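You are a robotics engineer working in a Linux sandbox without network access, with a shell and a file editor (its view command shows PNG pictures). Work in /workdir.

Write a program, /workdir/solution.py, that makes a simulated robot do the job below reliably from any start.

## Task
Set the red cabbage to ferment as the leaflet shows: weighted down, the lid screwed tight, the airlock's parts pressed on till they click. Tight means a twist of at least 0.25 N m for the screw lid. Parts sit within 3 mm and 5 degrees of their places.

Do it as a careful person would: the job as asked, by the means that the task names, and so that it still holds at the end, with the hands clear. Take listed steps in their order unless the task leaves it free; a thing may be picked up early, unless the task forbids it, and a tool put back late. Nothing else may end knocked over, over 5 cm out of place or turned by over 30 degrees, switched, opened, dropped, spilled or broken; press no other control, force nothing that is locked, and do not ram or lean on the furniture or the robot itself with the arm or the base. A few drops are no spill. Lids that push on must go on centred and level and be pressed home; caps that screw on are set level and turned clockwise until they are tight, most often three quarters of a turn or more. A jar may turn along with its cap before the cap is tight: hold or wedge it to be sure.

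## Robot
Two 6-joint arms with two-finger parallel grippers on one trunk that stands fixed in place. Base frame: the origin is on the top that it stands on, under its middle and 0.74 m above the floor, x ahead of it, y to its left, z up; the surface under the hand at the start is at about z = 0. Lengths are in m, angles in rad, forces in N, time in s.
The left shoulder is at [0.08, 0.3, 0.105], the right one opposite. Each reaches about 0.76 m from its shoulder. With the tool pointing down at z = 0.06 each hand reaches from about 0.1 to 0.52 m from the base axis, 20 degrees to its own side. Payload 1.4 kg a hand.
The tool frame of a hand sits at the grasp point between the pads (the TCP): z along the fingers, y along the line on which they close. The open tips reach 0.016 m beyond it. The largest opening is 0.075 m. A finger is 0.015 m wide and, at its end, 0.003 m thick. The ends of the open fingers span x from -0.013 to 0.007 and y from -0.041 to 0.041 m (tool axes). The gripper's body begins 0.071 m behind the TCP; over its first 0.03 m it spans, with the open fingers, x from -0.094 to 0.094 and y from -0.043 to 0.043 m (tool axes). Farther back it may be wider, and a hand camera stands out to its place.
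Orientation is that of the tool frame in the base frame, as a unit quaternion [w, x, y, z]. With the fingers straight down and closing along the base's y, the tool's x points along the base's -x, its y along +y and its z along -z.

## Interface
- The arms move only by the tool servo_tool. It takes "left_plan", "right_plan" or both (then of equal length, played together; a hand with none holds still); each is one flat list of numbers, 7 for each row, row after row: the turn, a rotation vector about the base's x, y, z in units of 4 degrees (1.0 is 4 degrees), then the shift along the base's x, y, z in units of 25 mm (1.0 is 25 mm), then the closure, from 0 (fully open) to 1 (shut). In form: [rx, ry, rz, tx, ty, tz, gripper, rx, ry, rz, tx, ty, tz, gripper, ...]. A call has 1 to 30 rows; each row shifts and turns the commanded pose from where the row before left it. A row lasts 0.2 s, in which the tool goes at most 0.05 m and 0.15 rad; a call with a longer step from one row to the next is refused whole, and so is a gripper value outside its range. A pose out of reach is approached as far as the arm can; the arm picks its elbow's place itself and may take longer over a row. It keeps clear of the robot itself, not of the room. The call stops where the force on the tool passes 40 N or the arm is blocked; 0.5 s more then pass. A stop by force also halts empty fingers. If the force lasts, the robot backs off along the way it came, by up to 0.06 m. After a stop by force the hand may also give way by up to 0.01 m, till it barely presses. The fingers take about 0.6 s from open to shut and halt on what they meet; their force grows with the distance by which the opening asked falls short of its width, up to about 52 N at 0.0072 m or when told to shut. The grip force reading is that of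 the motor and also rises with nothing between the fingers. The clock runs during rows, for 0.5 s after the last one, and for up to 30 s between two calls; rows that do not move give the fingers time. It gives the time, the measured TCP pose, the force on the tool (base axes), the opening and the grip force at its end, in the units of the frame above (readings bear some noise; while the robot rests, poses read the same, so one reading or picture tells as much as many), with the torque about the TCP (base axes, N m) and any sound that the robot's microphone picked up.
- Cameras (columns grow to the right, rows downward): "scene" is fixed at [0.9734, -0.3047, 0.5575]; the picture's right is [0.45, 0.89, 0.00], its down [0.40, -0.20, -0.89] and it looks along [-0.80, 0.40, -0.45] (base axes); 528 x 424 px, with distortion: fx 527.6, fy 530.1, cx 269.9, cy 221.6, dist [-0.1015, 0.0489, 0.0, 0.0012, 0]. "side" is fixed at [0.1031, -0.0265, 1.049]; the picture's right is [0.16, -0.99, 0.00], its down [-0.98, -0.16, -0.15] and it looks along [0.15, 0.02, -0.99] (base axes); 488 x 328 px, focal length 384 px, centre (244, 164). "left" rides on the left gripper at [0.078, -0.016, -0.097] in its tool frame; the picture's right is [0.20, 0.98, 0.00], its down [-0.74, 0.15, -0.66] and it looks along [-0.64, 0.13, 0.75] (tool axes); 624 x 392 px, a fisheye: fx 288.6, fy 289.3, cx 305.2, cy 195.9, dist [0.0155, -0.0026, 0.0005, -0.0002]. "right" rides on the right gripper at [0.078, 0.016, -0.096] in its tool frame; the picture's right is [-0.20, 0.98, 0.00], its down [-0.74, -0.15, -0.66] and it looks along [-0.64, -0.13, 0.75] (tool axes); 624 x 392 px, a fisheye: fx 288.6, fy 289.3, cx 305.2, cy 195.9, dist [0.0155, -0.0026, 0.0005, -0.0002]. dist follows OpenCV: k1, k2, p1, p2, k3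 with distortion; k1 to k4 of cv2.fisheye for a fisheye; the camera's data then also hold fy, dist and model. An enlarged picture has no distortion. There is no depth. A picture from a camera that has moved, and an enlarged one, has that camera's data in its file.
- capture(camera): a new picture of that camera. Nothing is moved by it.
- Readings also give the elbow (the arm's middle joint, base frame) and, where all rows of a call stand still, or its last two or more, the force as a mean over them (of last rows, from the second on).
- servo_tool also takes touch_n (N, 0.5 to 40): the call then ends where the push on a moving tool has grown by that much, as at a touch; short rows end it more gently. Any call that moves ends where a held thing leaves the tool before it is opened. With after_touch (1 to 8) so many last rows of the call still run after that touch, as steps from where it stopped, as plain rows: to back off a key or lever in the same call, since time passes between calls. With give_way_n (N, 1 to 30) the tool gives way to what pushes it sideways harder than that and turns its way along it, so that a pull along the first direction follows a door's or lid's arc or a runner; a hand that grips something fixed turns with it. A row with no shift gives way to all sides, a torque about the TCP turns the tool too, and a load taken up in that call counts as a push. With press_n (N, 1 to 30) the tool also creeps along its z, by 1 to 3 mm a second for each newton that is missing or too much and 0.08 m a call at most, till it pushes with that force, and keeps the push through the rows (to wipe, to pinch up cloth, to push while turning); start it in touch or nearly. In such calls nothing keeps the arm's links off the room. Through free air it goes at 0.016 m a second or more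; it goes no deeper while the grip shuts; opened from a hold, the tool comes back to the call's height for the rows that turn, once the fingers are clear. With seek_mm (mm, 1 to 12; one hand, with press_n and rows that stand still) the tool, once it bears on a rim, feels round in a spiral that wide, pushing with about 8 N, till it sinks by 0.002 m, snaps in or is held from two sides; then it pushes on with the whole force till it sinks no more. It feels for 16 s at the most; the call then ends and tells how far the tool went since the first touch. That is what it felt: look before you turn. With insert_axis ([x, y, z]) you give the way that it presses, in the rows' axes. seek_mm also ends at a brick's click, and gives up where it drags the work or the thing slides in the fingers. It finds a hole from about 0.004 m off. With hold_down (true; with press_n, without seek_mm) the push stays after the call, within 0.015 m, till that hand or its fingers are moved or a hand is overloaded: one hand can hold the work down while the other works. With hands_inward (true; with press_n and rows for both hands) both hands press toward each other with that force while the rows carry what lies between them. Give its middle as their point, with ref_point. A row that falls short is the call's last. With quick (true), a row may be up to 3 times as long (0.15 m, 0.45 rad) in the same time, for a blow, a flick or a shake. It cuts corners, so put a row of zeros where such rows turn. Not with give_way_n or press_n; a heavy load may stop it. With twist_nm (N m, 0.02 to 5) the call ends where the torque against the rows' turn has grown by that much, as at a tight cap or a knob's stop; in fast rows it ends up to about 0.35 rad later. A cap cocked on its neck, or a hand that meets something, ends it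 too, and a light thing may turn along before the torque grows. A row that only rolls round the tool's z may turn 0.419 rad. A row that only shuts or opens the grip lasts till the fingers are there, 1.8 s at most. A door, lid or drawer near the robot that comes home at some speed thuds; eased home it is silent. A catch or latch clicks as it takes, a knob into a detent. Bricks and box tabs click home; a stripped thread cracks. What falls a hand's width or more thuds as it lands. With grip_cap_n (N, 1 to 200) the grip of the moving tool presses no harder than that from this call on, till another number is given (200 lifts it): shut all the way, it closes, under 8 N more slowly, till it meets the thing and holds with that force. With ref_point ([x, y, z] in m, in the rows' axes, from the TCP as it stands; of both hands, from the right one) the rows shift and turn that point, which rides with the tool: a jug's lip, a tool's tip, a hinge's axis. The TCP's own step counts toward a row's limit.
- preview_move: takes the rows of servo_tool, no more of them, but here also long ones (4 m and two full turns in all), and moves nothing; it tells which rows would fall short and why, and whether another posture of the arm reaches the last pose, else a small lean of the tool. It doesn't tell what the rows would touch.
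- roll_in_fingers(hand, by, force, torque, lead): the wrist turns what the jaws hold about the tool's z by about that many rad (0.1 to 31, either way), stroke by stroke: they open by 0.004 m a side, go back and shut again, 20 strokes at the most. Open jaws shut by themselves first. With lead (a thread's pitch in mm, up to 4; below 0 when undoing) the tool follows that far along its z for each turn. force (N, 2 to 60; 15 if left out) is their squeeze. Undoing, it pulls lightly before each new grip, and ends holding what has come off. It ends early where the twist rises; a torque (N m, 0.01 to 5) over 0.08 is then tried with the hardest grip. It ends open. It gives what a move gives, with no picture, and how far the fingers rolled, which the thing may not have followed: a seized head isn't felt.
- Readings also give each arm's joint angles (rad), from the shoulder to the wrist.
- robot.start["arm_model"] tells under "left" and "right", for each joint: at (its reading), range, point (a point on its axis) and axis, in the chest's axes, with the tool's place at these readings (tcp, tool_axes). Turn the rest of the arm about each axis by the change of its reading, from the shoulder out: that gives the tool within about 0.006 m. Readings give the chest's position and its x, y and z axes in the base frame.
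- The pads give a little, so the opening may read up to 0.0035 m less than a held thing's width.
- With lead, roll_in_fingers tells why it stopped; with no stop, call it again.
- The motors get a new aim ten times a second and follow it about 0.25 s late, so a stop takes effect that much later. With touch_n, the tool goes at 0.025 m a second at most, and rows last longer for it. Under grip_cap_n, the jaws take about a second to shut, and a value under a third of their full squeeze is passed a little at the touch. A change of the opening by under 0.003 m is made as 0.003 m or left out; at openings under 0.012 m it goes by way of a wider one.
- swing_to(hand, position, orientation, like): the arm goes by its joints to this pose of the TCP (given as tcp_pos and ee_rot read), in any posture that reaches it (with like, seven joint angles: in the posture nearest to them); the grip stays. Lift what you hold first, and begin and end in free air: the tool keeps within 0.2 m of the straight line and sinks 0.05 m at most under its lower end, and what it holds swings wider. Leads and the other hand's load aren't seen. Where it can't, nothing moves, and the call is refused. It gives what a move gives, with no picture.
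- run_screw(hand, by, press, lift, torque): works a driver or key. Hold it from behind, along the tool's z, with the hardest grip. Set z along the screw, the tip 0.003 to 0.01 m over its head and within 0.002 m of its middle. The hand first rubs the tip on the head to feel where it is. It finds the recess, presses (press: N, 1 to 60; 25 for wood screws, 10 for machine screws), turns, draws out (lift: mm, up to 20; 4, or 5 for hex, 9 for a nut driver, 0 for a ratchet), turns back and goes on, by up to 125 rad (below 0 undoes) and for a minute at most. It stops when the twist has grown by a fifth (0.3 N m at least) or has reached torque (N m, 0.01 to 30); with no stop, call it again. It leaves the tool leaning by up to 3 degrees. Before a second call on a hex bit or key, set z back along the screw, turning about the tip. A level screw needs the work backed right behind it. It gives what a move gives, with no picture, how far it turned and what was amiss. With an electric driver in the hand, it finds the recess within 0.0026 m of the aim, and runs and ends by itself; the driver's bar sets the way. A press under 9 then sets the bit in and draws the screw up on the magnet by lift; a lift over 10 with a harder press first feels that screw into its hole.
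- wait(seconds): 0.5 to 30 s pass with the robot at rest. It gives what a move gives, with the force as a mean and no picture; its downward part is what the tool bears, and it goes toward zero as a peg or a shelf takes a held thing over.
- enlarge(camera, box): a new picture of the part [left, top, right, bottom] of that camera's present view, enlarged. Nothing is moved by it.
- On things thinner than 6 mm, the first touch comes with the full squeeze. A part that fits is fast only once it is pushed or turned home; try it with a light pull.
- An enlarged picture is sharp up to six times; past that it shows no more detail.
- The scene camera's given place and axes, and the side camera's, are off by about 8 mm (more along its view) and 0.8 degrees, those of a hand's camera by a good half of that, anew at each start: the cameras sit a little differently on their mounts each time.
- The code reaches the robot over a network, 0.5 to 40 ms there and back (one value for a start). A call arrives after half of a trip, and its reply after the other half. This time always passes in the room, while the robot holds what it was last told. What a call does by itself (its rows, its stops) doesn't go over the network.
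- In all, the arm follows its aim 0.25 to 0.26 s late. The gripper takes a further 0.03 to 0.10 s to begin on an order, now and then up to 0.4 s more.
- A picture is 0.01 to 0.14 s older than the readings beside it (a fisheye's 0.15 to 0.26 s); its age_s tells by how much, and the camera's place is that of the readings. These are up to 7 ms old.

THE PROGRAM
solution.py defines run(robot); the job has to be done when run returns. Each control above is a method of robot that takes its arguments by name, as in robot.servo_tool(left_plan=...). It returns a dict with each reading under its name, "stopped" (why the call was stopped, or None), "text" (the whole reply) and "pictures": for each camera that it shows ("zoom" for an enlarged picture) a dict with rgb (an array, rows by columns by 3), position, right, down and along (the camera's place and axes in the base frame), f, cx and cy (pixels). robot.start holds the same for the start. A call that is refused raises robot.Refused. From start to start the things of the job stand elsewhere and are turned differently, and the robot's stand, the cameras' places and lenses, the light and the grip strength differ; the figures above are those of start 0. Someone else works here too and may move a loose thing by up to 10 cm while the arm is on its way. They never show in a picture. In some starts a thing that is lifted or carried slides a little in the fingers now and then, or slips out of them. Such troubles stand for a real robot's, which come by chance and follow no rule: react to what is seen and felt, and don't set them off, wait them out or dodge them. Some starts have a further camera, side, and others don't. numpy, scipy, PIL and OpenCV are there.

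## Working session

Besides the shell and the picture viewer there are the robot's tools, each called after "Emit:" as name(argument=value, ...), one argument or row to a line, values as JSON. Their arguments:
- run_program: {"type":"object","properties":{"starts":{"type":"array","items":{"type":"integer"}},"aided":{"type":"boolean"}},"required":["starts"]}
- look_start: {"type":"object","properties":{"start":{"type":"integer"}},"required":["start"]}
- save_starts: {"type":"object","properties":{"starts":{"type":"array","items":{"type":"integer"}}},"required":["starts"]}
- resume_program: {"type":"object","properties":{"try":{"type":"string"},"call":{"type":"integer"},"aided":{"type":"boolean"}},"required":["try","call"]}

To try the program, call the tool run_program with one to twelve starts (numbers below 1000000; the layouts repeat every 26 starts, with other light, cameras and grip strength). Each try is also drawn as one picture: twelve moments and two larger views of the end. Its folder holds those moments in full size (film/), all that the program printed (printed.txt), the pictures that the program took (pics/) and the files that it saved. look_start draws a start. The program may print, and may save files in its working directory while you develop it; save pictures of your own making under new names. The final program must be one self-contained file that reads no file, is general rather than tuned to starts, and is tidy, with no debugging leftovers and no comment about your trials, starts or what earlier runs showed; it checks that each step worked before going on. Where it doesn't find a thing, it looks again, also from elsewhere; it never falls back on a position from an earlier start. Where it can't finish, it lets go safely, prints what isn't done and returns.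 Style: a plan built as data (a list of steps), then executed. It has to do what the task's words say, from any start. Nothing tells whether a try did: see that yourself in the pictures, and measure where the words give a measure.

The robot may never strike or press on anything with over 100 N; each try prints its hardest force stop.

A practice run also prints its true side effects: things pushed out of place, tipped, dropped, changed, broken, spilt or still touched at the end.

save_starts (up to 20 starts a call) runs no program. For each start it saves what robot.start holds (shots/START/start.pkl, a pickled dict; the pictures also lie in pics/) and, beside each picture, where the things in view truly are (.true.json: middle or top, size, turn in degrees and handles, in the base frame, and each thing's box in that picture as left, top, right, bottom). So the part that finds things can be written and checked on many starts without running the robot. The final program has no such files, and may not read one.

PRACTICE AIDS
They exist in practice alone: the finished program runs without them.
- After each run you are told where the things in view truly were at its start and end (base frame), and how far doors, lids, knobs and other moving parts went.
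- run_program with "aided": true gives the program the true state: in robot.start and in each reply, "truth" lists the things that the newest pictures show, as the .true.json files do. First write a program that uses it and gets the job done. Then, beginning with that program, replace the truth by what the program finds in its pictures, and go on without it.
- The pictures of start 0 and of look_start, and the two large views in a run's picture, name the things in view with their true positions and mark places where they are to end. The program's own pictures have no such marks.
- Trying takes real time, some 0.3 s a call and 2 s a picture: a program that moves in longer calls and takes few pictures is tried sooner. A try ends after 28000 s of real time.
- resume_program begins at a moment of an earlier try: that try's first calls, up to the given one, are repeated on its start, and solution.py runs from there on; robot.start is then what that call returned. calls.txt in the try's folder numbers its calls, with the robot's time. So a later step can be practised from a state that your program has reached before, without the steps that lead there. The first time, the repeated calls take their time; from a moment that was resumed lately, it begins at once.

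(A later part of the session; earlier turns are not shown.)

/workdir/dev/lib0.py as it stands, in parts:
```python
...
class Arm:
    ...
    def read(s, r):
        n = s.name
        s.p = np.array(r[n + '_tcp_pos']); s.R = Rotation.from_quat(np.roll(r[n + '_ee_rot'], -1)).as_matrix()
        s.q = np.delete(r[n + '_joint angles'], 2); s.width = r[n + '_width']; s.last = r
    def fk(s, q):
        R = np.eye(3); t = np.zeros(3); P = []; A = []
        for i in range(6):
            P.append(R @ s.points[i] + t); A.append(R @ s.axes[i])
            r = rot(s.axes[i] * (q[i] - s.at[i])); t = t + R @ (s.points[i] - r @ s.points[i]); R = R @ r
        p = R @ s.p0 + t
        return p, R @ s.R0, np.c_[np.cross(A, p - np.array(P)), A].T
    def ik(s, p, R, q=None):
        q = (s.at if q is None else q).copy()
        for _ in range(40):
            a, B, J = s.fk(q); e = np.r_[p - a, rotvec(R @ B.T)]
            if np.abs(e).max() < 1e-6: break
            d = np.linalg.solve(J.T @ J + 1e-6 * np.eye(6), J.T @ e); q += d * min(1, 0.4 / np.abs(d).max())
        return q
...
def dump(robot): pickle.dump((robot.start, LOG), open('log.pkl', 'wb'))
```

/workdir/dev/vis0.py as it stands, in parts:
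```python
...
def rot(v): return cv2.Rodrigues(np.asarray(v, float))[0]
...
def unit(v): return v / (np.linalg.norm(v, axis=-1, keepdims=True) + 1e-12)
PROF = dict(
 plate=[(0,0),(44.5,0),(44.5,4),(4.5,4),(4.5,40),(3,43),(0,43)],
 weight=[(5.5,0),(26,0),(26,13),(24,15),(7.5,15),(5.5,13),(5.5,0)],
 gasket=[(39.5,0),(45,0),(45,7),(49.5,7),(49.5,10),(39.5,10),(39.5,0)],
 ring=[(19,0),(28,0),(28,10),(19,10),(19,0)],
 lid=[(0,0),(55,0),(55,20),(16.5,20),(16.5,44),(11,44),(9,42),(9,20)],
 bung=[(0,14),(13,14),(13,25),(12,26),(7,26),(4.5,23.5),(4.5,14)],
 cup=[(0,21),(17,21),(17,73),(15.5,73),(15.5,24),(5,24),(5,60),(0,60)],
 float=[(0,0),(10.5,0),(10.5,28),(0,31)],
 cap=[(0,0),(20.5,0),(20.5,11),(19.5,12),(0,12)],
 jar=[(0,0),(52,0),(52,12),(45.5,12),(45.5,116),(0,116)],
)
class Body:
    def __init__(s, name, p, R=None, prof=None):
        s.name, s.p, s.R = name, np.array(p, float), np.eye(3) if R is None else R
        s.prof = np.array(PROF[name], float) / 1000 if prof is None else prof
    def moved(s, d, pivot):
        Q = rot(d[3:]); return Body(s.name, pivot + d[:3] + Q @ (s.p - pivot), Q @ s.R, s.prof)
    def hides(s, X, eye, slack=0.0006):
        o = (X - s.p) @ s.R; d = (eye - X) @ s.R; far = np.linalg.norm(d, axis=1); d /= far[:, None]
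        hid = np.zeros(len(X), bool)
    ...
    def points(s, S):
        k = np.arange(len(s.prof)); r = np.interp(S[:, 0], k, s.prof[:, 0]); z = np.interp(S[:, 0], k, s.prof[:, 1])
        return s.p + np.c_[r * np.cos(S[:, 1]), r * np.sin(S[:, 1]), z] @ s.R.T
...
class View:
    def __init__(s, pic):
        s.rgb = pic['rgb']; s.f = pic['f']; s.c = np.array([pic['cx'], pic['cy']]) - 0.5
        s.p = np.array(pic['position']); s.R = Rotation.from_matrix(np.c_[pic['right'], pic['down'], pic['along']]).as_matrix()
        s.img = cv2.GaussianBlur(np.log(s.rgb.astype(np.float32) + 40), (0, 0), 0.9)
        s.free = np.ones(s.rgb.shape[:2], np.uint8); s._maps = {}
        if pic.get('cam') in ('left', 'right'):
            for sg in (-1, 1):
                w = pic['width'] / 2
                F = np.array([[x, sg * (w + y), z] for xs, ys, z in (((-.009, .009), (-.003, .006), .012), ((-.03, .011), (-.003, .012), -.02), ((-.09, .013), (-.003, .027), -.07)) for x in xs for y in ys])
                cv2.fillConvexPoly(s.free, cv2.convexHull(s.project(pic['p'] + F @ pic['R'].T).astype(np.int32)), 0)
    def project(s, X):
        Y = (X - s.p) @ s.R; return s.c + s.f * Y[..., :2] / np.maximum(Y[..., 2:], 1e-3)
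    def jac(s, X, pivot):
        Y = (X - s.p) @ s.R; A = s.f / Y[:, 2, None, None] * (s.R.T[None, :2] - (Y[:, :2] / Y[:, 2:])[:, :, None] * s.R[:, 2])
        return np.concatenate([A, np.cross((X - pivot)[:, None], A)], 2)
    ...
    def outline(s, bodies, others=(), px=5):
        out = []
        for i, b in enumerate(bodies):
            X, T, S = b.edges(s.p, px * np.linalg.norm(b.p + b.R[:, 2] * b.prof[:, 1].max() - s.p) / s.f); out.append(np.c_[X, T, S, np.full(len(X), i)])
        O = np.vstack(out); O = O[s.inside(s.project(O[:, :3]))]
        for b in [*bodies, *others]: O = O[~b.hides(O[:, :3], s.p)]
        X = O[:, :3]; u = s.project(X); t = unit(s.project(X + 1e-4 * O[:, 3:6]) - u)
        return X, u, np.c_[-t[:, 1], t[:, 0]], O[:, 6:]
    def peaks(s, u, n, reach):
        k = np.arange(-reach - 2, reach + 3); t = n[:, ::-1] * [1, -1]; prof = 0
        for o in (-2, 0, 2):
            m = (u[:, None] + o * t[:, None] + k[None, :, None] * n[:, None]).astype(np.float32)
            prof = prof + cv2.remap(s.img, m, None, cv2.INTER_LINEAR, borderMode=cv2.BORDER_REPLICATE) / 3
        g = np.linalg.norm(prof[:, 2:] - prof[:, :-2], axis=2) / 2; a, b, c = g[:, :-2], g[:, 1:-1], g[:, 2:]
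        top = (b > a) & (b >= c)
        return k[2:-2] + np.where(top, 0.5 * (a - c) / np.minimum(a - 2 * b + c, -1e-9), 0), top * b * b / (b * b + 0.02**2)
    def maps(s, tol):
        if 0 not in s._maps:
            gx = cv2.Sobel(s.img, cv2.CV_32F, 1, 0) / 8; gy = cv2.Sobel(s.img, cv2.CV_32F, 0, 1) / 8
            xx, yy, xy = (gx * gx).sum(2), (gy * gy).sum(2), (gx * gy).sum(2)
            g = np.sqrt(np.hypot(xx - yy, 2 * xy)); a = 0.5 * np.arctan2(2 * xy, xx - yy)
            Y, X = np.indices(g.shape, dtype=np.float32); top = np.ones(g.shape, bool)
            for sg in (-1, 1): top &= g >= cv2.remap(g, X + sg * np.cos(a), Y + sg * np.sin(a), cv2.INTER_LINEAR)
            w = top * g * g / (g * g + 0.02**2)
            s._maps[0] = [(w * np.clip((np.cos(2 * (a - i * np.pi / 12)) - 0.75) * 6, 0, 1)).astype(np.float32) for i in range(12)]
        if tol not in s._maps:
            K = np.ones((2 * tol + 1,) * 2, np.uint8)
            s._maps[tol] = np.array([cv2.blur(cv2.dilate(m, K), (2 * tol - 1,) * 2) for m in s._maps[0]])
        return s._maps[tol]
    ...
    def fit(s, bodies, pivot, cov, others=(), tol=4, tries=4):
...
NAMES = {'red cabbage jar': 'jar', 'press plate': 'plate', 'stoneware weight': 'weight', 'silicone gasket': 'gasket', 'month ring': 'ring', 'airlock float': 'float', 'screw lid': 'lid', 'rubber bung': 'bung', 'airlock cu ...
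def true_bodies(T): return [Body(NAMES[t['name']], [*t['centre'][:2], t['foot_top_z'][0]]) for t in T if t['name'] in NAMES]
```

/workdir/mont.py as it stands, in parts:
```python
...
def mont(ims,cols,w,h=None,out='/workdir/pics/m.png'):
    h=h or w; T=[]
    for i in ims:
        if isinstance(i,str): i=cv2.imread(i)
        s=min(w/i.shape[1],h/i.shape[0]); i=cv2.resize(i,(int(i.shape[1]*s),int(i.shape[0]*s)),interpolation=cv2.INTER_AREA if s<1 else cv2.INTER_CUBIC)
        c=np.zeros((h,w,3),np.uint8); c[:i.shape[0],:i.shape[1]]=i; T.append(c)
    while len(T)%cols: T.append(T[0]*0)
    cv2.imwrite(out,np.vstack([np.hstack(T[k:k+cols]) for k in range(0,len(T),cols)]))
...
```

View /workdir/pics/m.png

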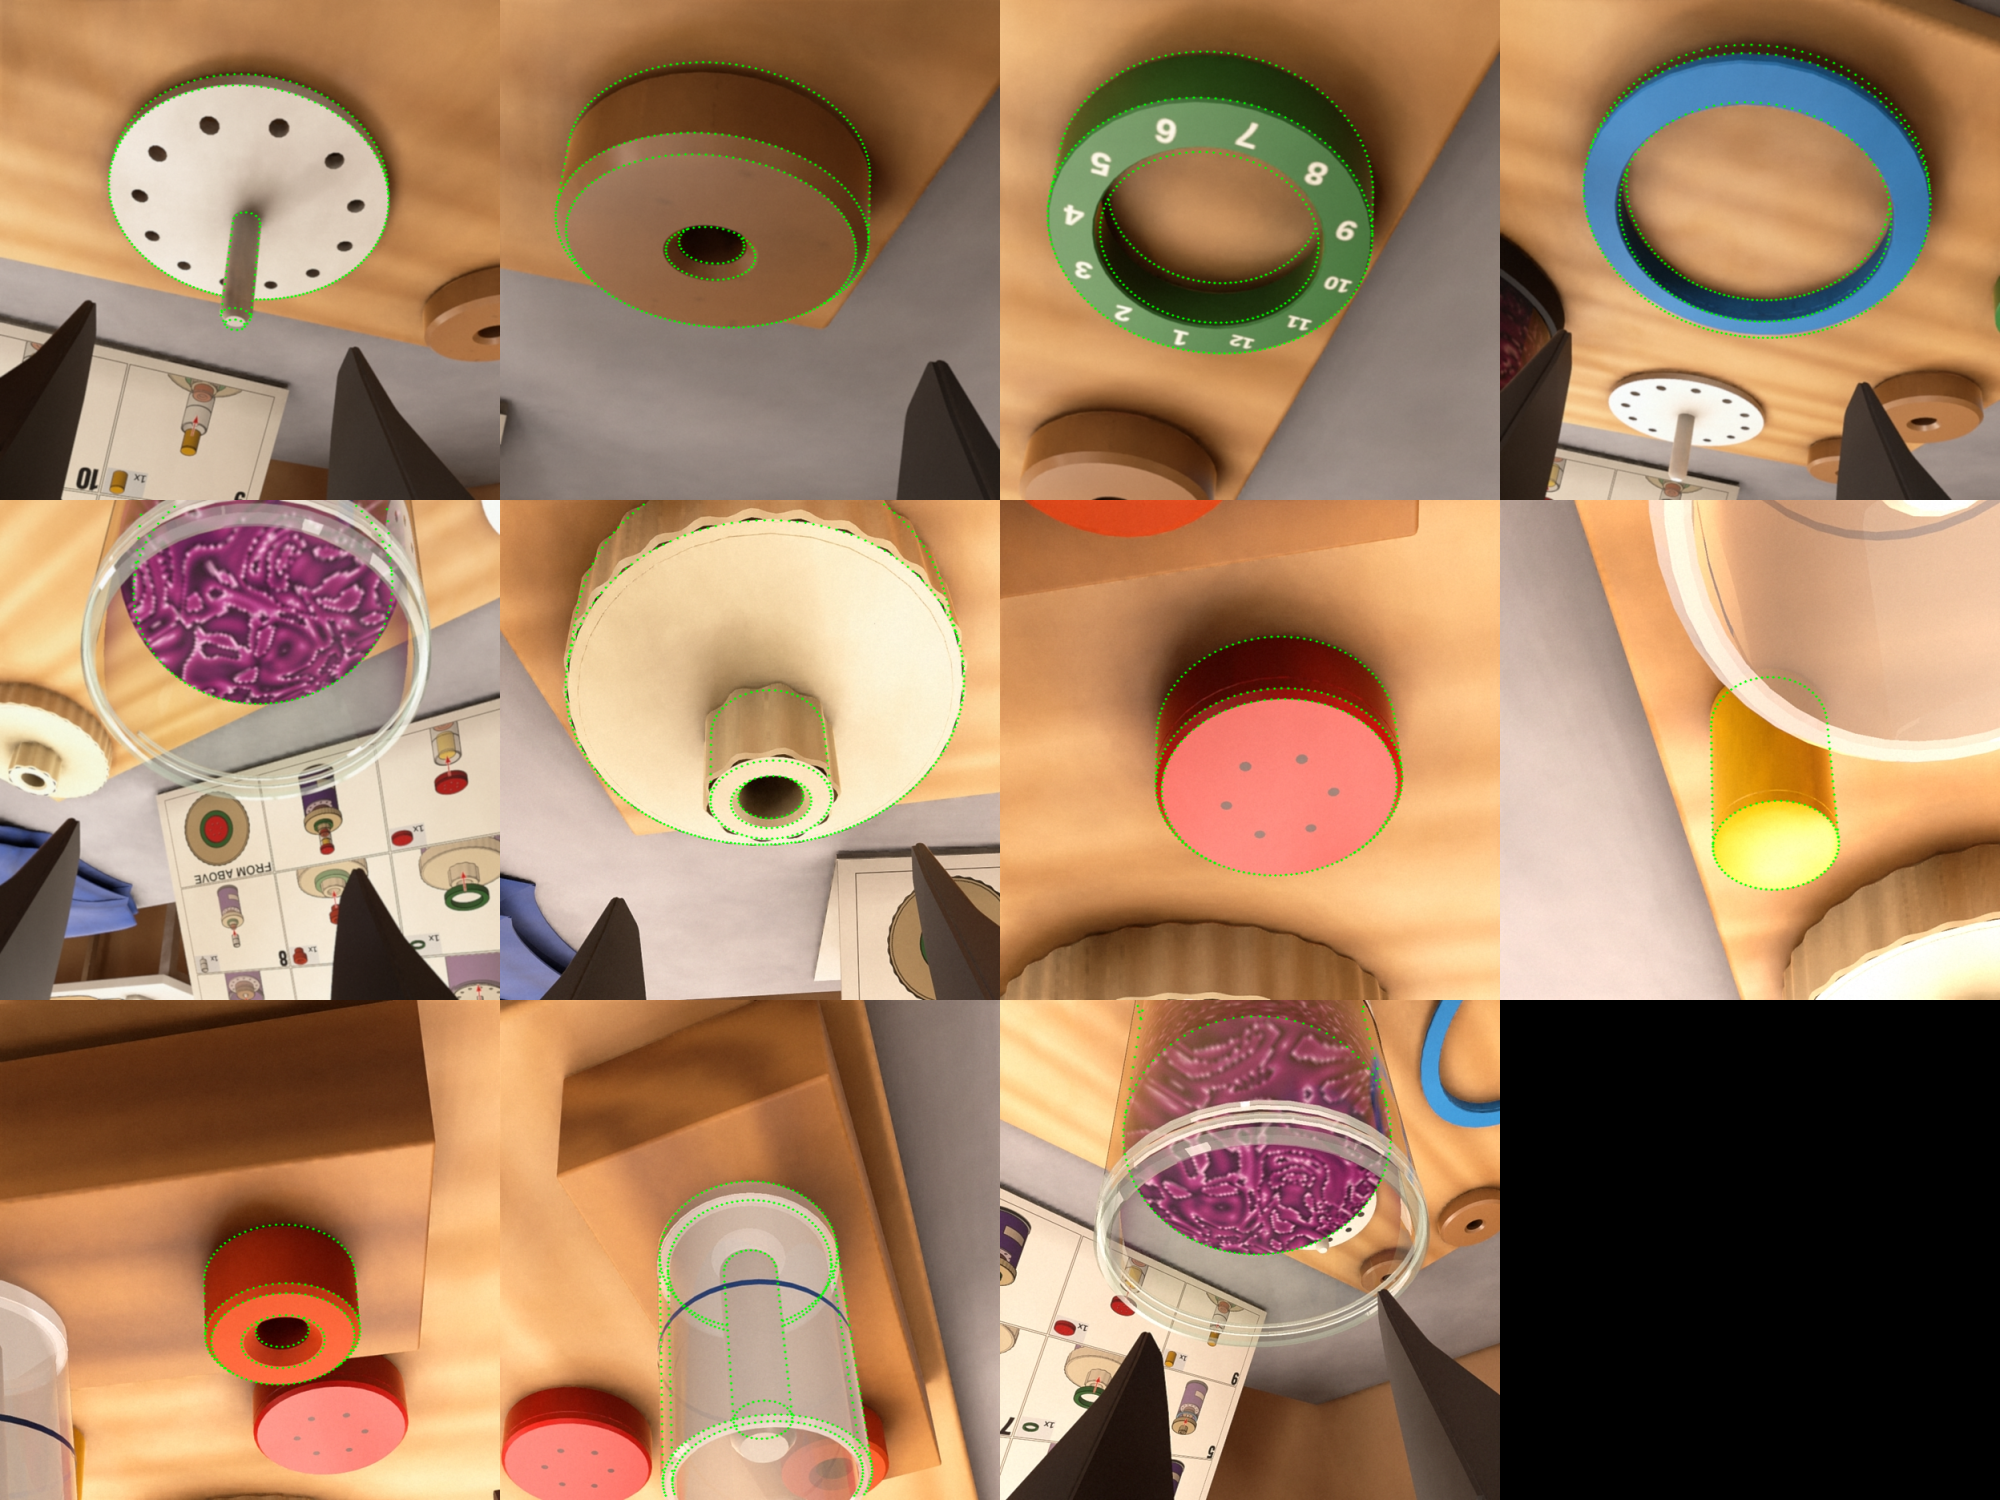

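```bash
cd /workdir; python3 - <<'E'
s=open('dev/vis0.py').read()
a=s.index('PROF = dict(');b=s.index('class Body')
s=s[:a]+'''PROF = dict(
 plate=[(0,0),(43.2,0),(44.5,1.2),(44.5,4),(4.5,4),(4.5,40),(3,43),(0,43)],
 weight=[(5.5,0),(24,0),(26,2),(26,13),(24,15),(7.5,15),(5.5,13),(5.5,0)],
 gasket=[(39.5,0),(43,0),(45.5,3),(45.5,7),(49.5,7),(49.5,10),(39.5,10),(39.5,0)],
 ring=[(20,1.5),(21.5,0),(28,0),(28,10),(20,10),(20,1.5)],
 lid=[(0,0),(55,0),(55,18.5),(53.5,20),(17.2,20),(17.2,42.5),(16,44),(11,44),(9,42),(9,20)],
 bung=[(0,14),(13,14),(13,25),(12,26),(7,26),(4.5,23.5),(4.5,14)],
 cup=[(0,21),(17,21),(17,24),(17,72),(16,73),(15,73),(15,24),(7,24),(5,24),(5,64),(3.5,66),(0,66)],
 float=[(0,0),(10.5,0),(10.5,28),(0,31)],
 cap=[(0,0),(20.5,0),(20.5,11),(19.5,12),(0,12)],
 jar=[(0,0),(52,0),(52,12),(45.5,12),(45.5,116),(0,116)],
)
import os,pickle
if os.path.exists('/workdir/dev/prof.pkl'): PROF.update(pickle.load(open('/workdir/dev/prof.pkl','rb')))
'''+s[b:]
open('dev/vis0.py','w').write(s)
E
cat > dev/v3.py <<'E'
import sys,pickle,time; sys.path[:0]=['/workdir','/workdir/dev']
from vis0 import *; from mont import *
np.set_printoptions(precision=2,suppress=True,linewidth=200)
ST=[];OB={}
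for run in ('007_start13','007_start5','006_start0','006_start19'):
  S,L=pickle.load(open(f'runs/{run}/log.pkl','rb')); B=OB[run]=true_bodies(S['truth'])
  if run<'007': L=L[:7]
  for i,l in enumerate(L):
    if l['tag']!='wide': continue
    v=View(l); piv=l['p']
    d,sc,H=v.fit(B,piv,np.diag([.007,.007,.007,.04,.04,.04])**2,tol=4)
    pics=[l]+([L[i+1]] if i+1<len(L) and NAMES.get(L[i+1]['tag'],L[i+1]['tag']) in PROF else [])
    if sc>0.35: ST.append(dict(run=run,i=i,pics=pics,d=d,piv=piv,sc=sc))
    else: print('bad',run,i,sc)
P={n:np.array(p,float)/1000 for n,p in PROF.items()}; P0={n:p.copy() for n,p in P.items()}
ix={};N=0
for n in P: ix[n]=N;N+=P[n].size
for r in OB:
    ix[r]=N;N+=2*len(OB[r])
    for b in OB[r]: b.prof=P[b.name]; b.p0=b.p.copy()
for s in ST: s['ix']=N;N+=6
for sc in (5,4,3,2,1.5,1,1,0.8):
    H=np.zeros((N,N));g=np.zeros(N)
    for s in ST:
        B=[b.moved(s['d'],s['piv']) for b in OB[s['run']]]
        for k,l in enumerate(s['pics']):
            v=View(l); X,u,n,Sx=v.outline(B)
            off,w=v.peaks(u,n,int(3*sc+2)); sk=sc if k else max(sc/2,0.8); kk=w*np.exp(-.5*(off/sk)**2);tot=kk.sum(1)
            y=(kk*off).sum(1)/(tot+1e-9);W=tot/(tot+.25)*0.3
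            if not k: s['sc']=kk.max(1).mean()
            Jp=np.einsum('ni,nij->nj',n,v.jac(X,s['piv']+s['d'][:3])); J=np.zeros((len(X),N)); J[:,s['ix']:s['ix']+6]=Jp
            for j,b in enumerate(B):
                m=np.where(Sx[:,2]==j)[0]; Jl=Jp[m,:3]@b.R; J[m,ix[s['run']]+2*j]=Jl[:,0];J[m,ix[s['run']]+2*j+1]=Jl[:,1]
                if b.name in('cup','bung') and s['i']<52 or b.name=='jar' and s['run']=='007_start13' and s['i']<22: W[m]=0
                jr=Jl[:,0]*np.cos(Sx[m,1])+Jl[:,1]*np.sin(Sx[m,1]); i0=Sx[m,0].astype(int);fr=Sx[m,0]-i0
                for o,ww in ((0,1-fr),(1,fr)):
                    J[m,ix[b.name]+2*(i0+o)]+=jr*ww;J[m,ix[b.name]+2*(i0+o)+1]+=Jl[:,2]*ww
            c=np.where(np.abs(J).sum(0)>0)[0];J=J[:,c];H[np.ix_(c,c)]+=J.T@(J*W[:,None]);g[c]+=J.T@(W*y)
        H[range(s['ix'],s['ix']+6),range(s['ix'],s['ix']+6)]+=1e3
    def pri(i,res,sg): H[i,i]+=1/sg**2;g[i]-=res/sg**2
    def tie(i,j,res): w=1/1e-6**2;H[i,i]+=w;H[j,j]+=w;H[i,j]-=w;H[j,i]-=w;g[i]-=res*w;g[j]+=res*w
    for n in P:
        for i in range(len(P[n])):
            for a in (0,1):
                pri(ix[n]+2*i+a,P[n][i,a]-P0[n][i,a],1e-6 if P0[n][i,a]==0 else 0.001)
                for j in ([i+1] if i+1<len(P[n]) else [0] if np.allclose(P0[n][0],P0[n][-1]) else []):
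                    if abs(P0[n][i,a]-P0[n][j,a])<1e-6: tie(ix[n]+2*i+a,ix[n]+2*j+a,P[n][i,a]-P[n][j,a])
    for r in OB:
        for j,b in enumerate(OB[r]):
            for a in (0,1): pri(ix[r]+2*j+a,b.p[a]-b.p0[a],0.001 if b.name in('cup','bung','jar') else 0.0002)
    e=np.linalg.solve(H,g)
    for n in P: P[n]+=e[ix[n]:ix[n]+P[n].size].reshape(-1,2); P[n][P0[n]==0]=0
    for r in OB:
        for j,b in enumerate(OB[r]): b.p[:2]+=e[ix[r]+2*j:ix[r]+2*j+2]
    for s in ST: s['d']+=e[s['ix']:s['ix']+6]
    print(sc,np.mean([s['sc'] for s in ST]))
for n in P: print(n,[tuple(x) for x in (P[n]*1000).round(2).tolist()])
for r in OB: print(r,np.array([(b.p-b.p0)[:2]*1e3 for b in OB[r]]).ravel().round(1))
pickle.dump((ST,OB,P),open('dev/bundle.pkl','wb'))
E
time python3 dev/v3.py
```

```text
5 0.8394412891142536
4 0.815667881080992
3 0.7605241373255227
2 0.6688458314464961
1.5 0.6224096156948303
1 0.6297630025123158
1 0.6364818147298116
0.8 0.6396406083581234
plate [(0.0, 0.0), (43.29, 0.0), (44.58, 1.17), (44.58, 4.39), (4.83, 4.39), (4.83, 39.51), (2.99, 42.5), (0.0, 42.5)]
weight [(5.91, 0.0), (24.68, 0.0), (25.94, 1.33), (25.94, 12.33), (23.92, 14.37), (7.9, 14.37), (5.91, 12.3), (5.91, 0.0)]
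gasket [(40.42, 0.0), (43.57, 0.0), (44.6, 1.13), (44.6, 7.1), (49.55, 7.1), (49.55, 9.25), (40.42, 9.25), (40.42, 0.0)]
ring [(19.83, 1.05), (20.81, 0.0), (27.88, 0.0), (27.88, 9.24), (19.83, 9.24), (19.83, 1.05)]
lid [(0.0, 0.0), (54.8, 0.0), (54.8, 18.47), (54.21, 19.52), (17.61, 19.52), (17.61, 43.15), (16.94, 43.7), (10.43, 43.7), (8.82, 42.01), (8.82, 19.76)]
bung [(0.0, 14.1), (12.91, 14.1), (12.91, 24.86), (11.95, 26.01), (6.47, 26.01), (4.46, 23.89), (4.46, 13.53)]
cup [(0.0, 21.17), (16.94, 21.17), (16.94, 24.11), (16.94, 72.06), (16.11, 72.67), (14.68, 72.67), (14.68, 24.35), (5.58, 24.35), (5.47, 24.35), (5.47, 63.19), (4.0, 64.94), (0.0, 64.94)]
float [(0.0, 0.0), (10.39, 0.0), (10.39, 29.37), (0.0, 31.0)]
cap [(0.0, 0.0), (20.44, 0.0), (20.44, 10.7), (19.48, 11.67), (0.0, 11.67)]
jar [(0.0, 0.0), (51.97, 0.0), (51.97, 11.72), (46.05, 11.72), (46.05, 113.25), (0.0, 113.25)]
007_start13 [ 0.3  0.  -0.3  0.3  0.   0.3  0.5 -0.2  0.3  0.  -0.3 -0.3  0.2 -0.2 -0.4  0.3 -0.  -1.1  0.4 -0.4 -0.   0. ]
007_start5 [-0.  -0.3  0.3 -0.2 -0.3 -0.3 -0.1  0.   0.2  0.4 -0.2  0.3  0.2  0.1  0.2 -0.2 -0.2 -0.3  1.1  0.1 -0.4  0. ]
006_start0 [ 0.4 -0.6  0.2 -0.1 -0.1  0.1 -0.   0.1 -0.  -0.   0.  -0.  -0.  -0.  -0.   0.   0.   0.   0.   0.  -0.  -0. ]
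006_start19 [ 0.  -0.9  0.4 -0.1 -0.2  0.1 -0.2 -0.3  0.2  0.2 -0.1  0.2 -0.  -0.  -0.   0.   0.   0.   0.   0.  -0.  -0. ]
real	0m33.518s
user	1m2.164s
sys	0m0.952s
```

```bash
cd /workdir; python3 - <<'E'
s=open('dev/vis0.py').read()
s=s.replace("s.img = cv2.GaussianBlur(np.log(s.rgb.astype(np.float32) + 40), (0, 0), 0.9)","s.img = cv2.GaussianBlur(s.rgb.astype(np.float32), (0, 0), 0.8)")
s=s.replace("top * b * b / (b * b + 0.02**2)","top * b * b / (b * b + (0.02 * (prof[:, 2:-2].mean(2) + 40))**2)")
s=s.replace("top * g * g / (g * g + 0.02**2)","top * g * g / (g * g + (0.02 * (s.img.mean(2) + 40))**2)")
open('dev/vis0.py','w').write(s)
s=open('dev/v3.py').read()
s=s.replace("ix={};N=0","ix={};N=2;c0=np.zeros(2)").replace("v=View(l); X,u,n,Sx","v=View(l); v.c+=c0; X,u,n,Sx").replace("J[:,s['ix']:s['ix']+6]=Jp","J[:,s['ix']:s['ix']+6]=Jp; J[:,:2]=n").replace("    print(sc,np.mean","    c0+=e[:2];print(c0,sc,np.mean")
open('dev/v3.py','w').write(s)
E
export OMP_NUM_THREADS=1 OPENBLAS_NUM_THREADS=1; python3 dev/v3.py | tail -15 | head -11
cat > dev/v4.py <<'E'
import sys,pickle,time; sys.path[:0]=['/workdir','/workdir/dev']
from vis0 import *; from mont import *; import lib0
np.set_printoptions(precision=2,suppress=True,linewidth=200)
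ST,OB,P=pickle.load(open('dev/bundle.pkl','rb'))
class Rb: pass
DATA={}
for run in ('007_start13','007_start5'):
  S,L=pickle.load(open(f'runs/{run}/log.pkl','rb')); rb=Rb(); rb.start=S
  for h in ('left','right'):
    A=lib0.Arm(rb,h); D=DATA[run,h]=[]
    for s in ST:
        l=s['pics'][0]
        if s['run']!=run or l['hand']!=h: continue
        v=View(l); q=A.ik(l['p'],l['R'],l['q']); J=A.fk(q)[2]
        e=np.r_[-rot(s['d'][3:]).T@s['d'][:3],-s['d'][3:]]
        D.append((s['i'],q,J,l['p'],l['R'],e,s['sc'],A))
        if __name__=='__main__' and run=='007_start13': print(h,s['i'],'%.2f'%s['sc'],q,e[:3]*1e3,np.degrees(e[3:]),np.degrees(np.linalg.solve(J,e)))
E
python3 dev/v4.py
```

```text
[0.1  0.27] 0.8 0.6495444221874543
plate [(0.0, 0.0), (42.1, 0.0), (44.51, 1.29), (44.51, 4.55), (4.86, 4.55), (4.86, 39.59), (2.96, 42.63), (0.0, 42.63)]
weight [(5.92, 0.0), (24.48, 0.0), (25.93, 1.5), (25.93, 12.47), (23.92, 14.51), (7.91, 14.51), (5.92, 12.44), (5.92, 0.0)]
gasket [(40.42, 0.0), (43.26, 0.0), (45.51, 2.99), (45.51, 7.34), (49.45, 7.34), (49.45, 9.5), (40.42, 9.5), (40.42, 0.0)]
ring [(19.83, 1.09), (20.89, 0.0), (27.89, 0.0), (27.89, 9.33), (19.83, 9.33), (19.83, 1.09)]
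lid [(0.0, 0.0), (54.77, 0.0), (54.77, 18.55), (54.11, 19.62), (17.55, 19.62), (17.55, 43.25), (16.89, 43.74), (10.46, 43.74), (8.86, 42.09), (8.86, 20.05)]
bung [(0.0, 14.09), (12.93, 14.09), (12.93, 24.84), (11.98, 25.99), (6.47, 25.99), (4.49, 23.8), (4.49, 13.85)]
cup [(0.0, 21.21), (16.95, 21.21), (16.95, 24.11), (16.95, 72.08), (16.12, 72.69), (14.7, 72.69), (14.7, 24.35), (5.59, 24.35), (5.47, 24.35), (5.47, 63.16), (4.0, 64.96), (0.0, 64.96)]
float [(0.0, 0.0), (10.45, 0.0), (10.45, 29.62), (0.0, 31.0)]
cap [(0.0, 0.0), (20.47, 0.0), (20.47, 10.74), (19.5, 11.74), (0.0, 11.74)]
jar [(0.0, 0.0), (52.05, 0.0), (52.05, 11.89), (46.2, 11.89), (46.2, 113.26), (0.0, 113.26)]
left 0 0.72 [ 0.25 -0.06  1.75  1.45  1.56  0.24] [ 4.38  3.43 -3.44] [-0.32 -3.3  -2.34] [-0.27 -2.15  2.24 -3.34  0.5  -2.61]
left 1 0.71 [ 0.36 -0.08  1.76  1.45  1.56 -0.32] [ 7.73 -2.2  -2.86] [-0.64 -3.23 -2.15] [ 0.57 -1.33  1.37 -3.28  0.55 -1.59]
left 2 0.70 [ 0.25 -0.06  1.79  1.42  1.56 -1.13] [ 7.4  -7.46 -1.11] [-0.32 -3.26 -2.51] [ 1.73 -1.36  1.36 -3.23  0.51 -0.78]
left 3 0.70 [ 0.05 -0.3   1.68  1.49  1.35 -0.71] [7.31 0.62 2.73] [ 1.   -3.87 -2.26] [ 0.63 -1.51  0.76 -2.64  0.74 -1.94]
left 4 0.67 [-0.17 -0.58  1.87  1.47  1.09 -0.85] [6.   3.81 4.37] [ 2.   -4.06 -1.71] [-0.05 -1.39  0.1  -1.95  0.53 -2.37]
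left 5 0.71 [ 0.24 -0.1   1.83  1.43  1.57  0.76] [ 0.08  5.31 -3.45] [-0.28 -3.21 -2.3 ] [-0.56 -2.89  2.87 -3.15  0.52 -2.86]
left 6 0.63 [0.22 0.46 1.48 1.21 1.57 0.41] [ 2.47  3.28 -3.15] [-0.09 -3.11 -2.37] [-0.05 -2.33  3.59 -4.3   0.6  -2.42]
left 8 0.76 [0.31 0.11 1.95 0.7  1.76 0.44] [2.67 3.9  3.89] [ 0.48 -2.83 -1.91] [-0.27 -2.22  2.25 -3.06  0.4  -2.56]
left 10 0.74 [-0.07  0.46  1.52  1.16  1.58  0.12] [ 2.67  6.78 -3.02] [ 0.81 -3.08 -2.42] [-0.44 -2.18  3.34 -4.31  0.61 -2.86]
left 12 0.75 [-0.03  0.08  2.05  0.59  1.62  0.13] [2.1  7.53 3.99] [ 1.35 -2.74 -1.95] [-0.86 -2.08  2.03 -2.89 -0.   -3.09]
left 14 0.74 [-0.05 -0.2   2.29  1.05  1.58  0.13] [ 3.24  8.21 -3.7 ] [ 0.69 -3.27 -2.36] [-1.29 -2.29  2.06 -3.1   0.53 -3.65]
left 16 0.59 [ 0.01 -0.66  2.46  0.94  1.64  0.19] [0.55 7.13 4.98] [ 1.43 -2.47 -2.37] [-1.61 -2.75  0.44 -0.42 -0.24 -4.23]
left 18 0.77 [ 0.4  -0.06  2.07  1.14  1.58  0.57] [ 2.49  2.51 -3.32] [-0.38 -3.38 -2.5 ] [ 0.26 -2.49  2.51 -3.31  0.97 -2.24]
left 20 0.69 [ 0.6  -0.39  2.33  0.89  1.85  0.73] [1.11 0.08 2.64] [-0.41 -2.7  -2.31] [ 0.59 -2.71  1.58 -1.91  0.59 -2.09]
left 22 0.57 [0.66 0.16 1.16 1.38 1.58 0.01] [ 5.52 -4.68  4.66] [-0.52 -3.31 -1.64] [ 0.76 -0.98  0.8  -2.75  1.1  -1.5 ]
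left 24 0.59 [0.66 0.14 1.25 1.33 1.58 0.01] [ 4.77 -5.58  4.33] [-0.42 -3.24 -1.8 ] [ 0.99 -0.9   0.68 -2.6   1.2  -1.42]
left 26 0.61 [0.66 0.01 1.24 1.25 1.57 0.01] [ 4.28 -4.72  7.49] [-0.25 -3.34 -1.48] [ 0.94 -0.65  0.06 -2.2   1.15 -1.55]
right 34 0.47 [ 0.24 -0.08  1.76  1.45  1.57  0.23] [ 3.43 -0.19 -7.3 ] [-3.35 -0.4  -0.96] [ 1.84  0.85  0.81 -1.26  3.36  2.78]
right 35 0.52 [ 0.36 -0.08  1.77  1.45  1.57 -0.33] [ 1.84  0.45 -5.88] [-3.   -0.72 -0.92] [ 1.84  0.61  1.02 -1.26  3.07  2.75]
right 36 0.61 [ 0.25 -0.06  1.79  1.42  1.57 -1.14] [-2.98  0.81 -3.07] [-2.83 -0.16 -0.73] [ 2.1  -0.08  1.26 -0.64  2.76  2.85]
right 37 0.58 [ 0.06 -0.31  1.69  1.49  1.35 -0.71] [-0.51  2.25 -9.08] [-2.13  0.3  -1.04] [ 2.66 -0.72  2.66 -2.2   3.02  3.09]
right 38 0.58 [-0.18 -0.59  1.87  1.48  1.09 -0.86] [-1.43  3.35 -9.11] [-1.52  1.2  -1.59] [ 4.24 -1.38  2.54 -2.78  3.72  5.44]
right 39 0.44 [ 0.23 -0.1   1.83  1.42  1.56  0.75] [ 3.45 -1.84 -8.12] [-3.84 -0.42 -1.16] [ 1.84  0.82  0.71 -1.06  3.81  3.02]
right 40 0.63 [0.34 0.67 1.06 1.42 1.57 0.18] [ 3.    1.61 -7.75] [-3.08 -0.4  -0.52] [ 1.17  1.59 -0.84 -0.1   3.02  1.73]
right 42 0.58 [0.38 0.23 1.7  0.79 1.65 0.18] [ 4.81  0.41 -6.5 ] [-2.34 -0.31  0.  ] [ 0.85  1.67 -0.68 -0.43  2.44 -0.16]
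right 44 0.51 [0.51 0.31 1.65 1.18 1.57 0.33] [ 5.08 -1.65 -7.59] [-3.16 -1.09 -0.68] [ 0.84  1.53 -0.37 -0.57  3.3   1.52]
right 46 0.52 [ 0.6  -0.06  2.07  0.73  1.73  0.38] [ 6.68 -0.98 -6.16] [-2.38 -0.92 -1.52] [ 0.71  2.   -0.49 -0.75  3.16  1.12]
right 48 0.50 [0.28 0.23 1.72 1.2  1.58 0.12] [ 3.61 -1.02 -6.83] [-2.95 -0.57 -0.89] [ 1.05  1.12  0.18 -1.01  2.99  1.95]
right 50 0.31 [ 0.31 -0.17  2.13  0.75  1.62  0.12] [ 6.72 -0.36 -5.97] [-2.5   1.19 -1.22] [ 0.94  3.37 -1.84  0.42  2.73  1.13]
right 52 0.60 [0.6  0.04 1.87 1.25 1.58 0.42] [ 6.2  -1.98 -7.77] [-3.35 -1.58 -0.1 ] [ 1.09  1.55  0.02 -0.96  3.64  1.24]
right 54 0.37 [ 0.75 -0.31  2.19  0.87  1.82  0.52] [ 3.45 -3.73 -6.89] [-0.94 -3.48 -2.03] [ 1.28 -1.38  3.12 -3.15  4.09  1.97]
right 56 0.65 [ 0.62 -0.13  1.98  1.29  1.57 -0.94] [ 0.03 -0.65 -5.94] [-2.67 -1.21 -0.51] [ 1.81  0.61  1.3  -1.32  2.85  2.34]
right 58 0.63 [ 0.33 -0.3   2.11  1.19  1.17 -1.2 ] [-2.5   0.53 -7.63] [-2.88  0.33 -1.06] [ 2.57  0.17  1.3  -1.62  3.1   3.53]
right 60 0.66 [0.95 0.66 0.6  1.44 1.57 0.  ] [ 0.69  4.35 -8.48] [-2.75 -1.75 -1.89] [ 1.59  2.42 -2.36  1.16  4.22  1.85]
right 62 0.65 [ 0.95  0.76  0.45  1.47  1.56 -0.  ] [ 0.92  4.51 -9.94] [-2.87 -1.6  -1.86] [ 1.51  3.72 -4.72  2.39  4.14  1.73]
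right 64 0.71 [0.95 0.53 0.69 1.28 1.56 0.  ] [  5.14   6.26 -11.26] [-2.53 -0.68 -2.02] [ 1.03  3.7  -3.84  1.8   3.45  1.22]
right 74 0.69 [0.31 0.01 1.71 1.41 1.56 0.65] [ 4.52 -2.36 -8.5 ] [-2.76 -0.53 -0.4 ] [ 0.88  0.91  0.76 -1.33  2.8   1.25]
right 77 0.65 [0.43 0.05 1.67 1.41 1.57 0.01] [ 3.51 -0.53 -7.27] [-2.83 -0.93 -0.85] [ 1.21  0.81  0.85 -1.33  2.97  2.05]
right 80 0.67 [ 0.53  0.02  1.71  1.42  1.56 -0.68] [ 0.83  0.01 -6.83] [-2.74 -1.22 -0.8 ] [ 1.61  0.4   1.51 -1.58  2.96  2.42]
right 83 0.65 [ 0.6  -0.08  1.81  1.42  1.57 -1.3 ] [-1.7  -1.94 -6.24] [-2.61 -1.15 -0.82] [ 1.69 -0.09  1.99 -1.38  2.81  2.51]
right 86 0.63 [ 0.24 -0.11  1.83  1.42  1.57  1.45] [ 3.02 -6.84 -9.76] [-2.81 -0.33 -0.33] [ 0.17  0.4   1.39 -1.43  2.81  0.5 ]
```

```bash
cd /workdir; export OMP_NUM_THREADS=1 OPENBLAS_NUM_THREADS=1; cat > dev/v5.py <<'E'
import sys; sys.path[:0]=['/workdir','/workdir/dev']
from v4 import *
def skew(v): return np.cross(np.eye(3),v)
def design(A,q,J,p,R,mode):
    Rr=np.eye(3);t=np.zeros(3);Pj=[];F=[]
    for i in range(6):
        Pj.append(Rr@A.points[i]+t); F.append(Rr); r=rot(A.axes[i]*(q[i]-A.at[i])); t=t+Rr@(A.points[i]-r@A.points[i]); Rr=Rr@r
    Pj=np.array(Pj); hand=p+R@[-0.044,0,-0.11]
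    M=[(1.4,(Pj[1]+Pj[2])/2,1),(1.0,(Pj[2]+Pj[3])/2,2),(0.45,Pj[4],3),(1.0,hand,5)]
    tau=np.array([sum(m*np.cross(c-Pj[j],[0,0,-9.8])@J[3:,j] for m,c,k in M if k>=j) for j in range(6)])
    cam=R@[0.078,0,-0.097]
    cols=[J*0.03,np.r_[R,np.zeros((3,3))]*0.005,np.r_[skew(cam)@R,R]*0.008]
    if 'g' in mode: cols.append(J*tau*[0,.003,.003,.01,.01,.01])
    if 'l' in mode:
        for i in (0,1,2,3,4,5): cols+= [np.r_[F[i],np.zeros((3,3))]*0.001,np.r_[skew(Pj[i]-p)@F[i],F[i]]*0.004]
    return np.hstack(cols)
W=1/np.array([.0005]*3+[.002]*3)
for k,D in DATA.items():
  D=[d for d in D if d[6]>0.45]
  for mode in ('','g','gl'):
    X=np.vstack([design(d[7],*d[1:5],mode)*W[:,None] for d in D]);y=np.hstack([d[5]*W for d in D])
    th=np.linalg.solve(X.T@X+np.eye(X.shape[1]),X.T@y); r=(y-X@th).reshape(-1,6)/W*([1e3]*3+[57.3]*3)
    print(k,mode,r.std(0),np.degrees(th[:6]*.03),th[6:9]*5,np.degrees(th[9:12]*.008),th[13:18])
    if mode=='g' and k==('007_start5','left'): print(r)
E
python3 dev/v5.py
```

```text
('007_start13', 'left')  [1.24 2.71 2.76 0.28 0.21 0.18] [ 0.69 -1.76  2.49 -3.4   0.44 -1.69] [-2.24  3.57 -2.79] [-0.27 -0.35  0.06] []
('007_start13', 'left') g [1.25 2.61 1.75 0.23 0.37 0.17] [ 0.82 -2.81  2.94 -3.44  0.53 -1.58] [-3.33  4.1  -2.69] [-0.19 -0.37  0.04] [ 0.93 -0.25  0.28  2.02 -0.  ]
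('007_start13', 'left') gl [0.48 0.61 0.51 0.1  0.13 0.13] [ 0.43  0.16 -0.22 -3.17  0.44 -2.17] [-4.54  5.33  0.62] [-0.08  0.05  0.06] [0.11 0.47 0.58 2.03 0.  ]
('007_start13', 'right')  [1.11 0.97 1.5  0.43 0.21 0.44] [ 0.72  0.53 -0.56  0.87  2.83  1.19] [-3.05  3.11  8.49] [ 0.25 -0.21  0.03] []
('007_start13', 'right') g [0.95 0.86 1.5  0.31 0.21 0.44] [0.77 0.06 0.03 0.53 2.92 1.24] [-3.61  2.81  8.51] [ 0.16 -0.19  0.04] [ 0.27 -0.45  1.22 -0.93  0.01]
('007_start13', 'right') gl [0.79 0.46 0.78 0.19 0.15 0.35] [ 0.97 -0.15  0.42  0.89  1.71  1.23] [-3.7   2.25  5.77] [ 0.04 -0.17  0.05] [ 0.26 -0.11  0.94  0.88 -0.  ]
('007_start5', 'left')  [0.82 0.96 0.33 0.18 0.31 0.15] [-0.32  0.17 -0.13  0.6   0.19 -0.41] [1.85 2.23 1.09] [ 0.24  0.22 -0.01] []
('007_start5', 'left') g [0.53 0.8  0.47 0.16 0.19 0.15] [-0.22 -0.06 -0.53  0.72  0.16 -0.32] [1.75 2.86 2.94] [ 0.2   0.14 -0.03] [0.18 0.06 1.23 1.52 0.  ]
[[ 0.33 -0.49 -0.04  0.27  0.07  0.11]
 [-0.04  0.09 -0.    0.15 -0.1   0.22]
 [-0.29 -0.4  -0.11  0.02 -0.04 -0.12]
 [-0.09  0.54 -0.55 -0.04 -0.14 -0.25]
 [-0.25  0.71 -0.74 -0.22 -0.21 -0.22]
 [-0.05  0.1   0.1   0.1   0.06  0.03]
 [-0.23 -0.4   0.78  0.12  0.07  0.11]
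 [-0.06 -0.39  0.16 -0.11 -0.1  -0.08]
 [ 0.46 -0.23  0.36  0.04  0.04  0.14]
 [ 0.5  -0.98 -0.03 -0.21 -0.25 -0.04]
 [ 0.56 -0.88  0.1   0.12 -0.03 -0.1 ]
 [ 0.89 -1.42 -0.99 -0.17 -0.2  -0.26]
 [ 0.48  1.24  0.08  0.35 -0.09  0.18]
 [-0.42 -0.58 -0.68  0.05 -0.05 -0.23]
 [ 1.53  1.28  0.8   0.09  0.37  0.1 ]
 [ 1.1   1.22  0.15  0.2   0.5   0.04]
 [-0.12  0.69 -0.22  0.05  0.11 -0.1 ]]
('007_start5', 'left') gl [0.43 0.46 0.36 0.1  0.13 0.11] [ 0.05 -0.77  0.06  0.7   0.08  0.03] [1.76 2.89 0.62] [ 0.17  0.08 -0.05] [0.38 0.09 1.07 0.92 0.  ]
('007_start5', 'right')  [0.88 1.07 1.12 0.31 0.26 0.23] [ 0.02  0.3  -0.14  0.57  1.61  0.47] [-0.56 -1.37  1.99] [0.01 0.07 0.06] []
('007_start5', 'right') g [0.51 1.01 1.03 0.24 0.17 0.23] [0.01 0.33 0.2  0.37 1.61 0.45] [-0.64 -1.37  2.55] [0.04 0.07 0.06] [-0.07 -0.5   1.48 -1.03  0.  ]
('007_start5', 'right') gl [0.31 0.53 0.46 0.17 0.11 0.22] [ 0.49 -0.53  0.52  0.74  1.39  1.03] [-0.99 -1.22  0.81] [ 0.11 -0.    0.09] [0.2  0.08 1.05 0.28 0.  ]
```

```bash
cd /workdir; cat > dev/v6.py <<'E'
import sys,pickle; sys.path[:0]=['/workdir','/workdir/dev']
from vis0 import *; from mont import *
S,L=pickle.load(open('runs/007_start5/log.pkl','rb'))
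out=[]
for i in (28,30,32,66,68,70):
    l=L[i];v=View(l); im=(255*(l['rgb'][:,:,::-1]/255.)**0.5).astype(np.uint8)
    print(i,l['width'],l['f'],l['cx'],l['cy'])
    for sg in (-1,1):
        for x in (0.007,-0.005):
            for z in (0.016,0,-0.02,-0.04,-0.06):
                u=v.project(l['p']+l['R']@[x,sg*l['width']/2,z]); cv2.circle(im,(int(u[0]),int(u[1])),2,(0,0,255) if x>0 else (0,255,0),-1)
    out.append(im)
mont(out,3,624)
E
python3 dev/v6.py
```

```text
28 0.075 565.0 312.3 250.6
30 0.038 565.0 312.3 250.6
32 0.0 565.0 312.3 250.6
66 0.075 565.0 312.3 250.6
68 0.038 565.0 312.3 250.6
70 0.0 565.0 312.3 250.6
```

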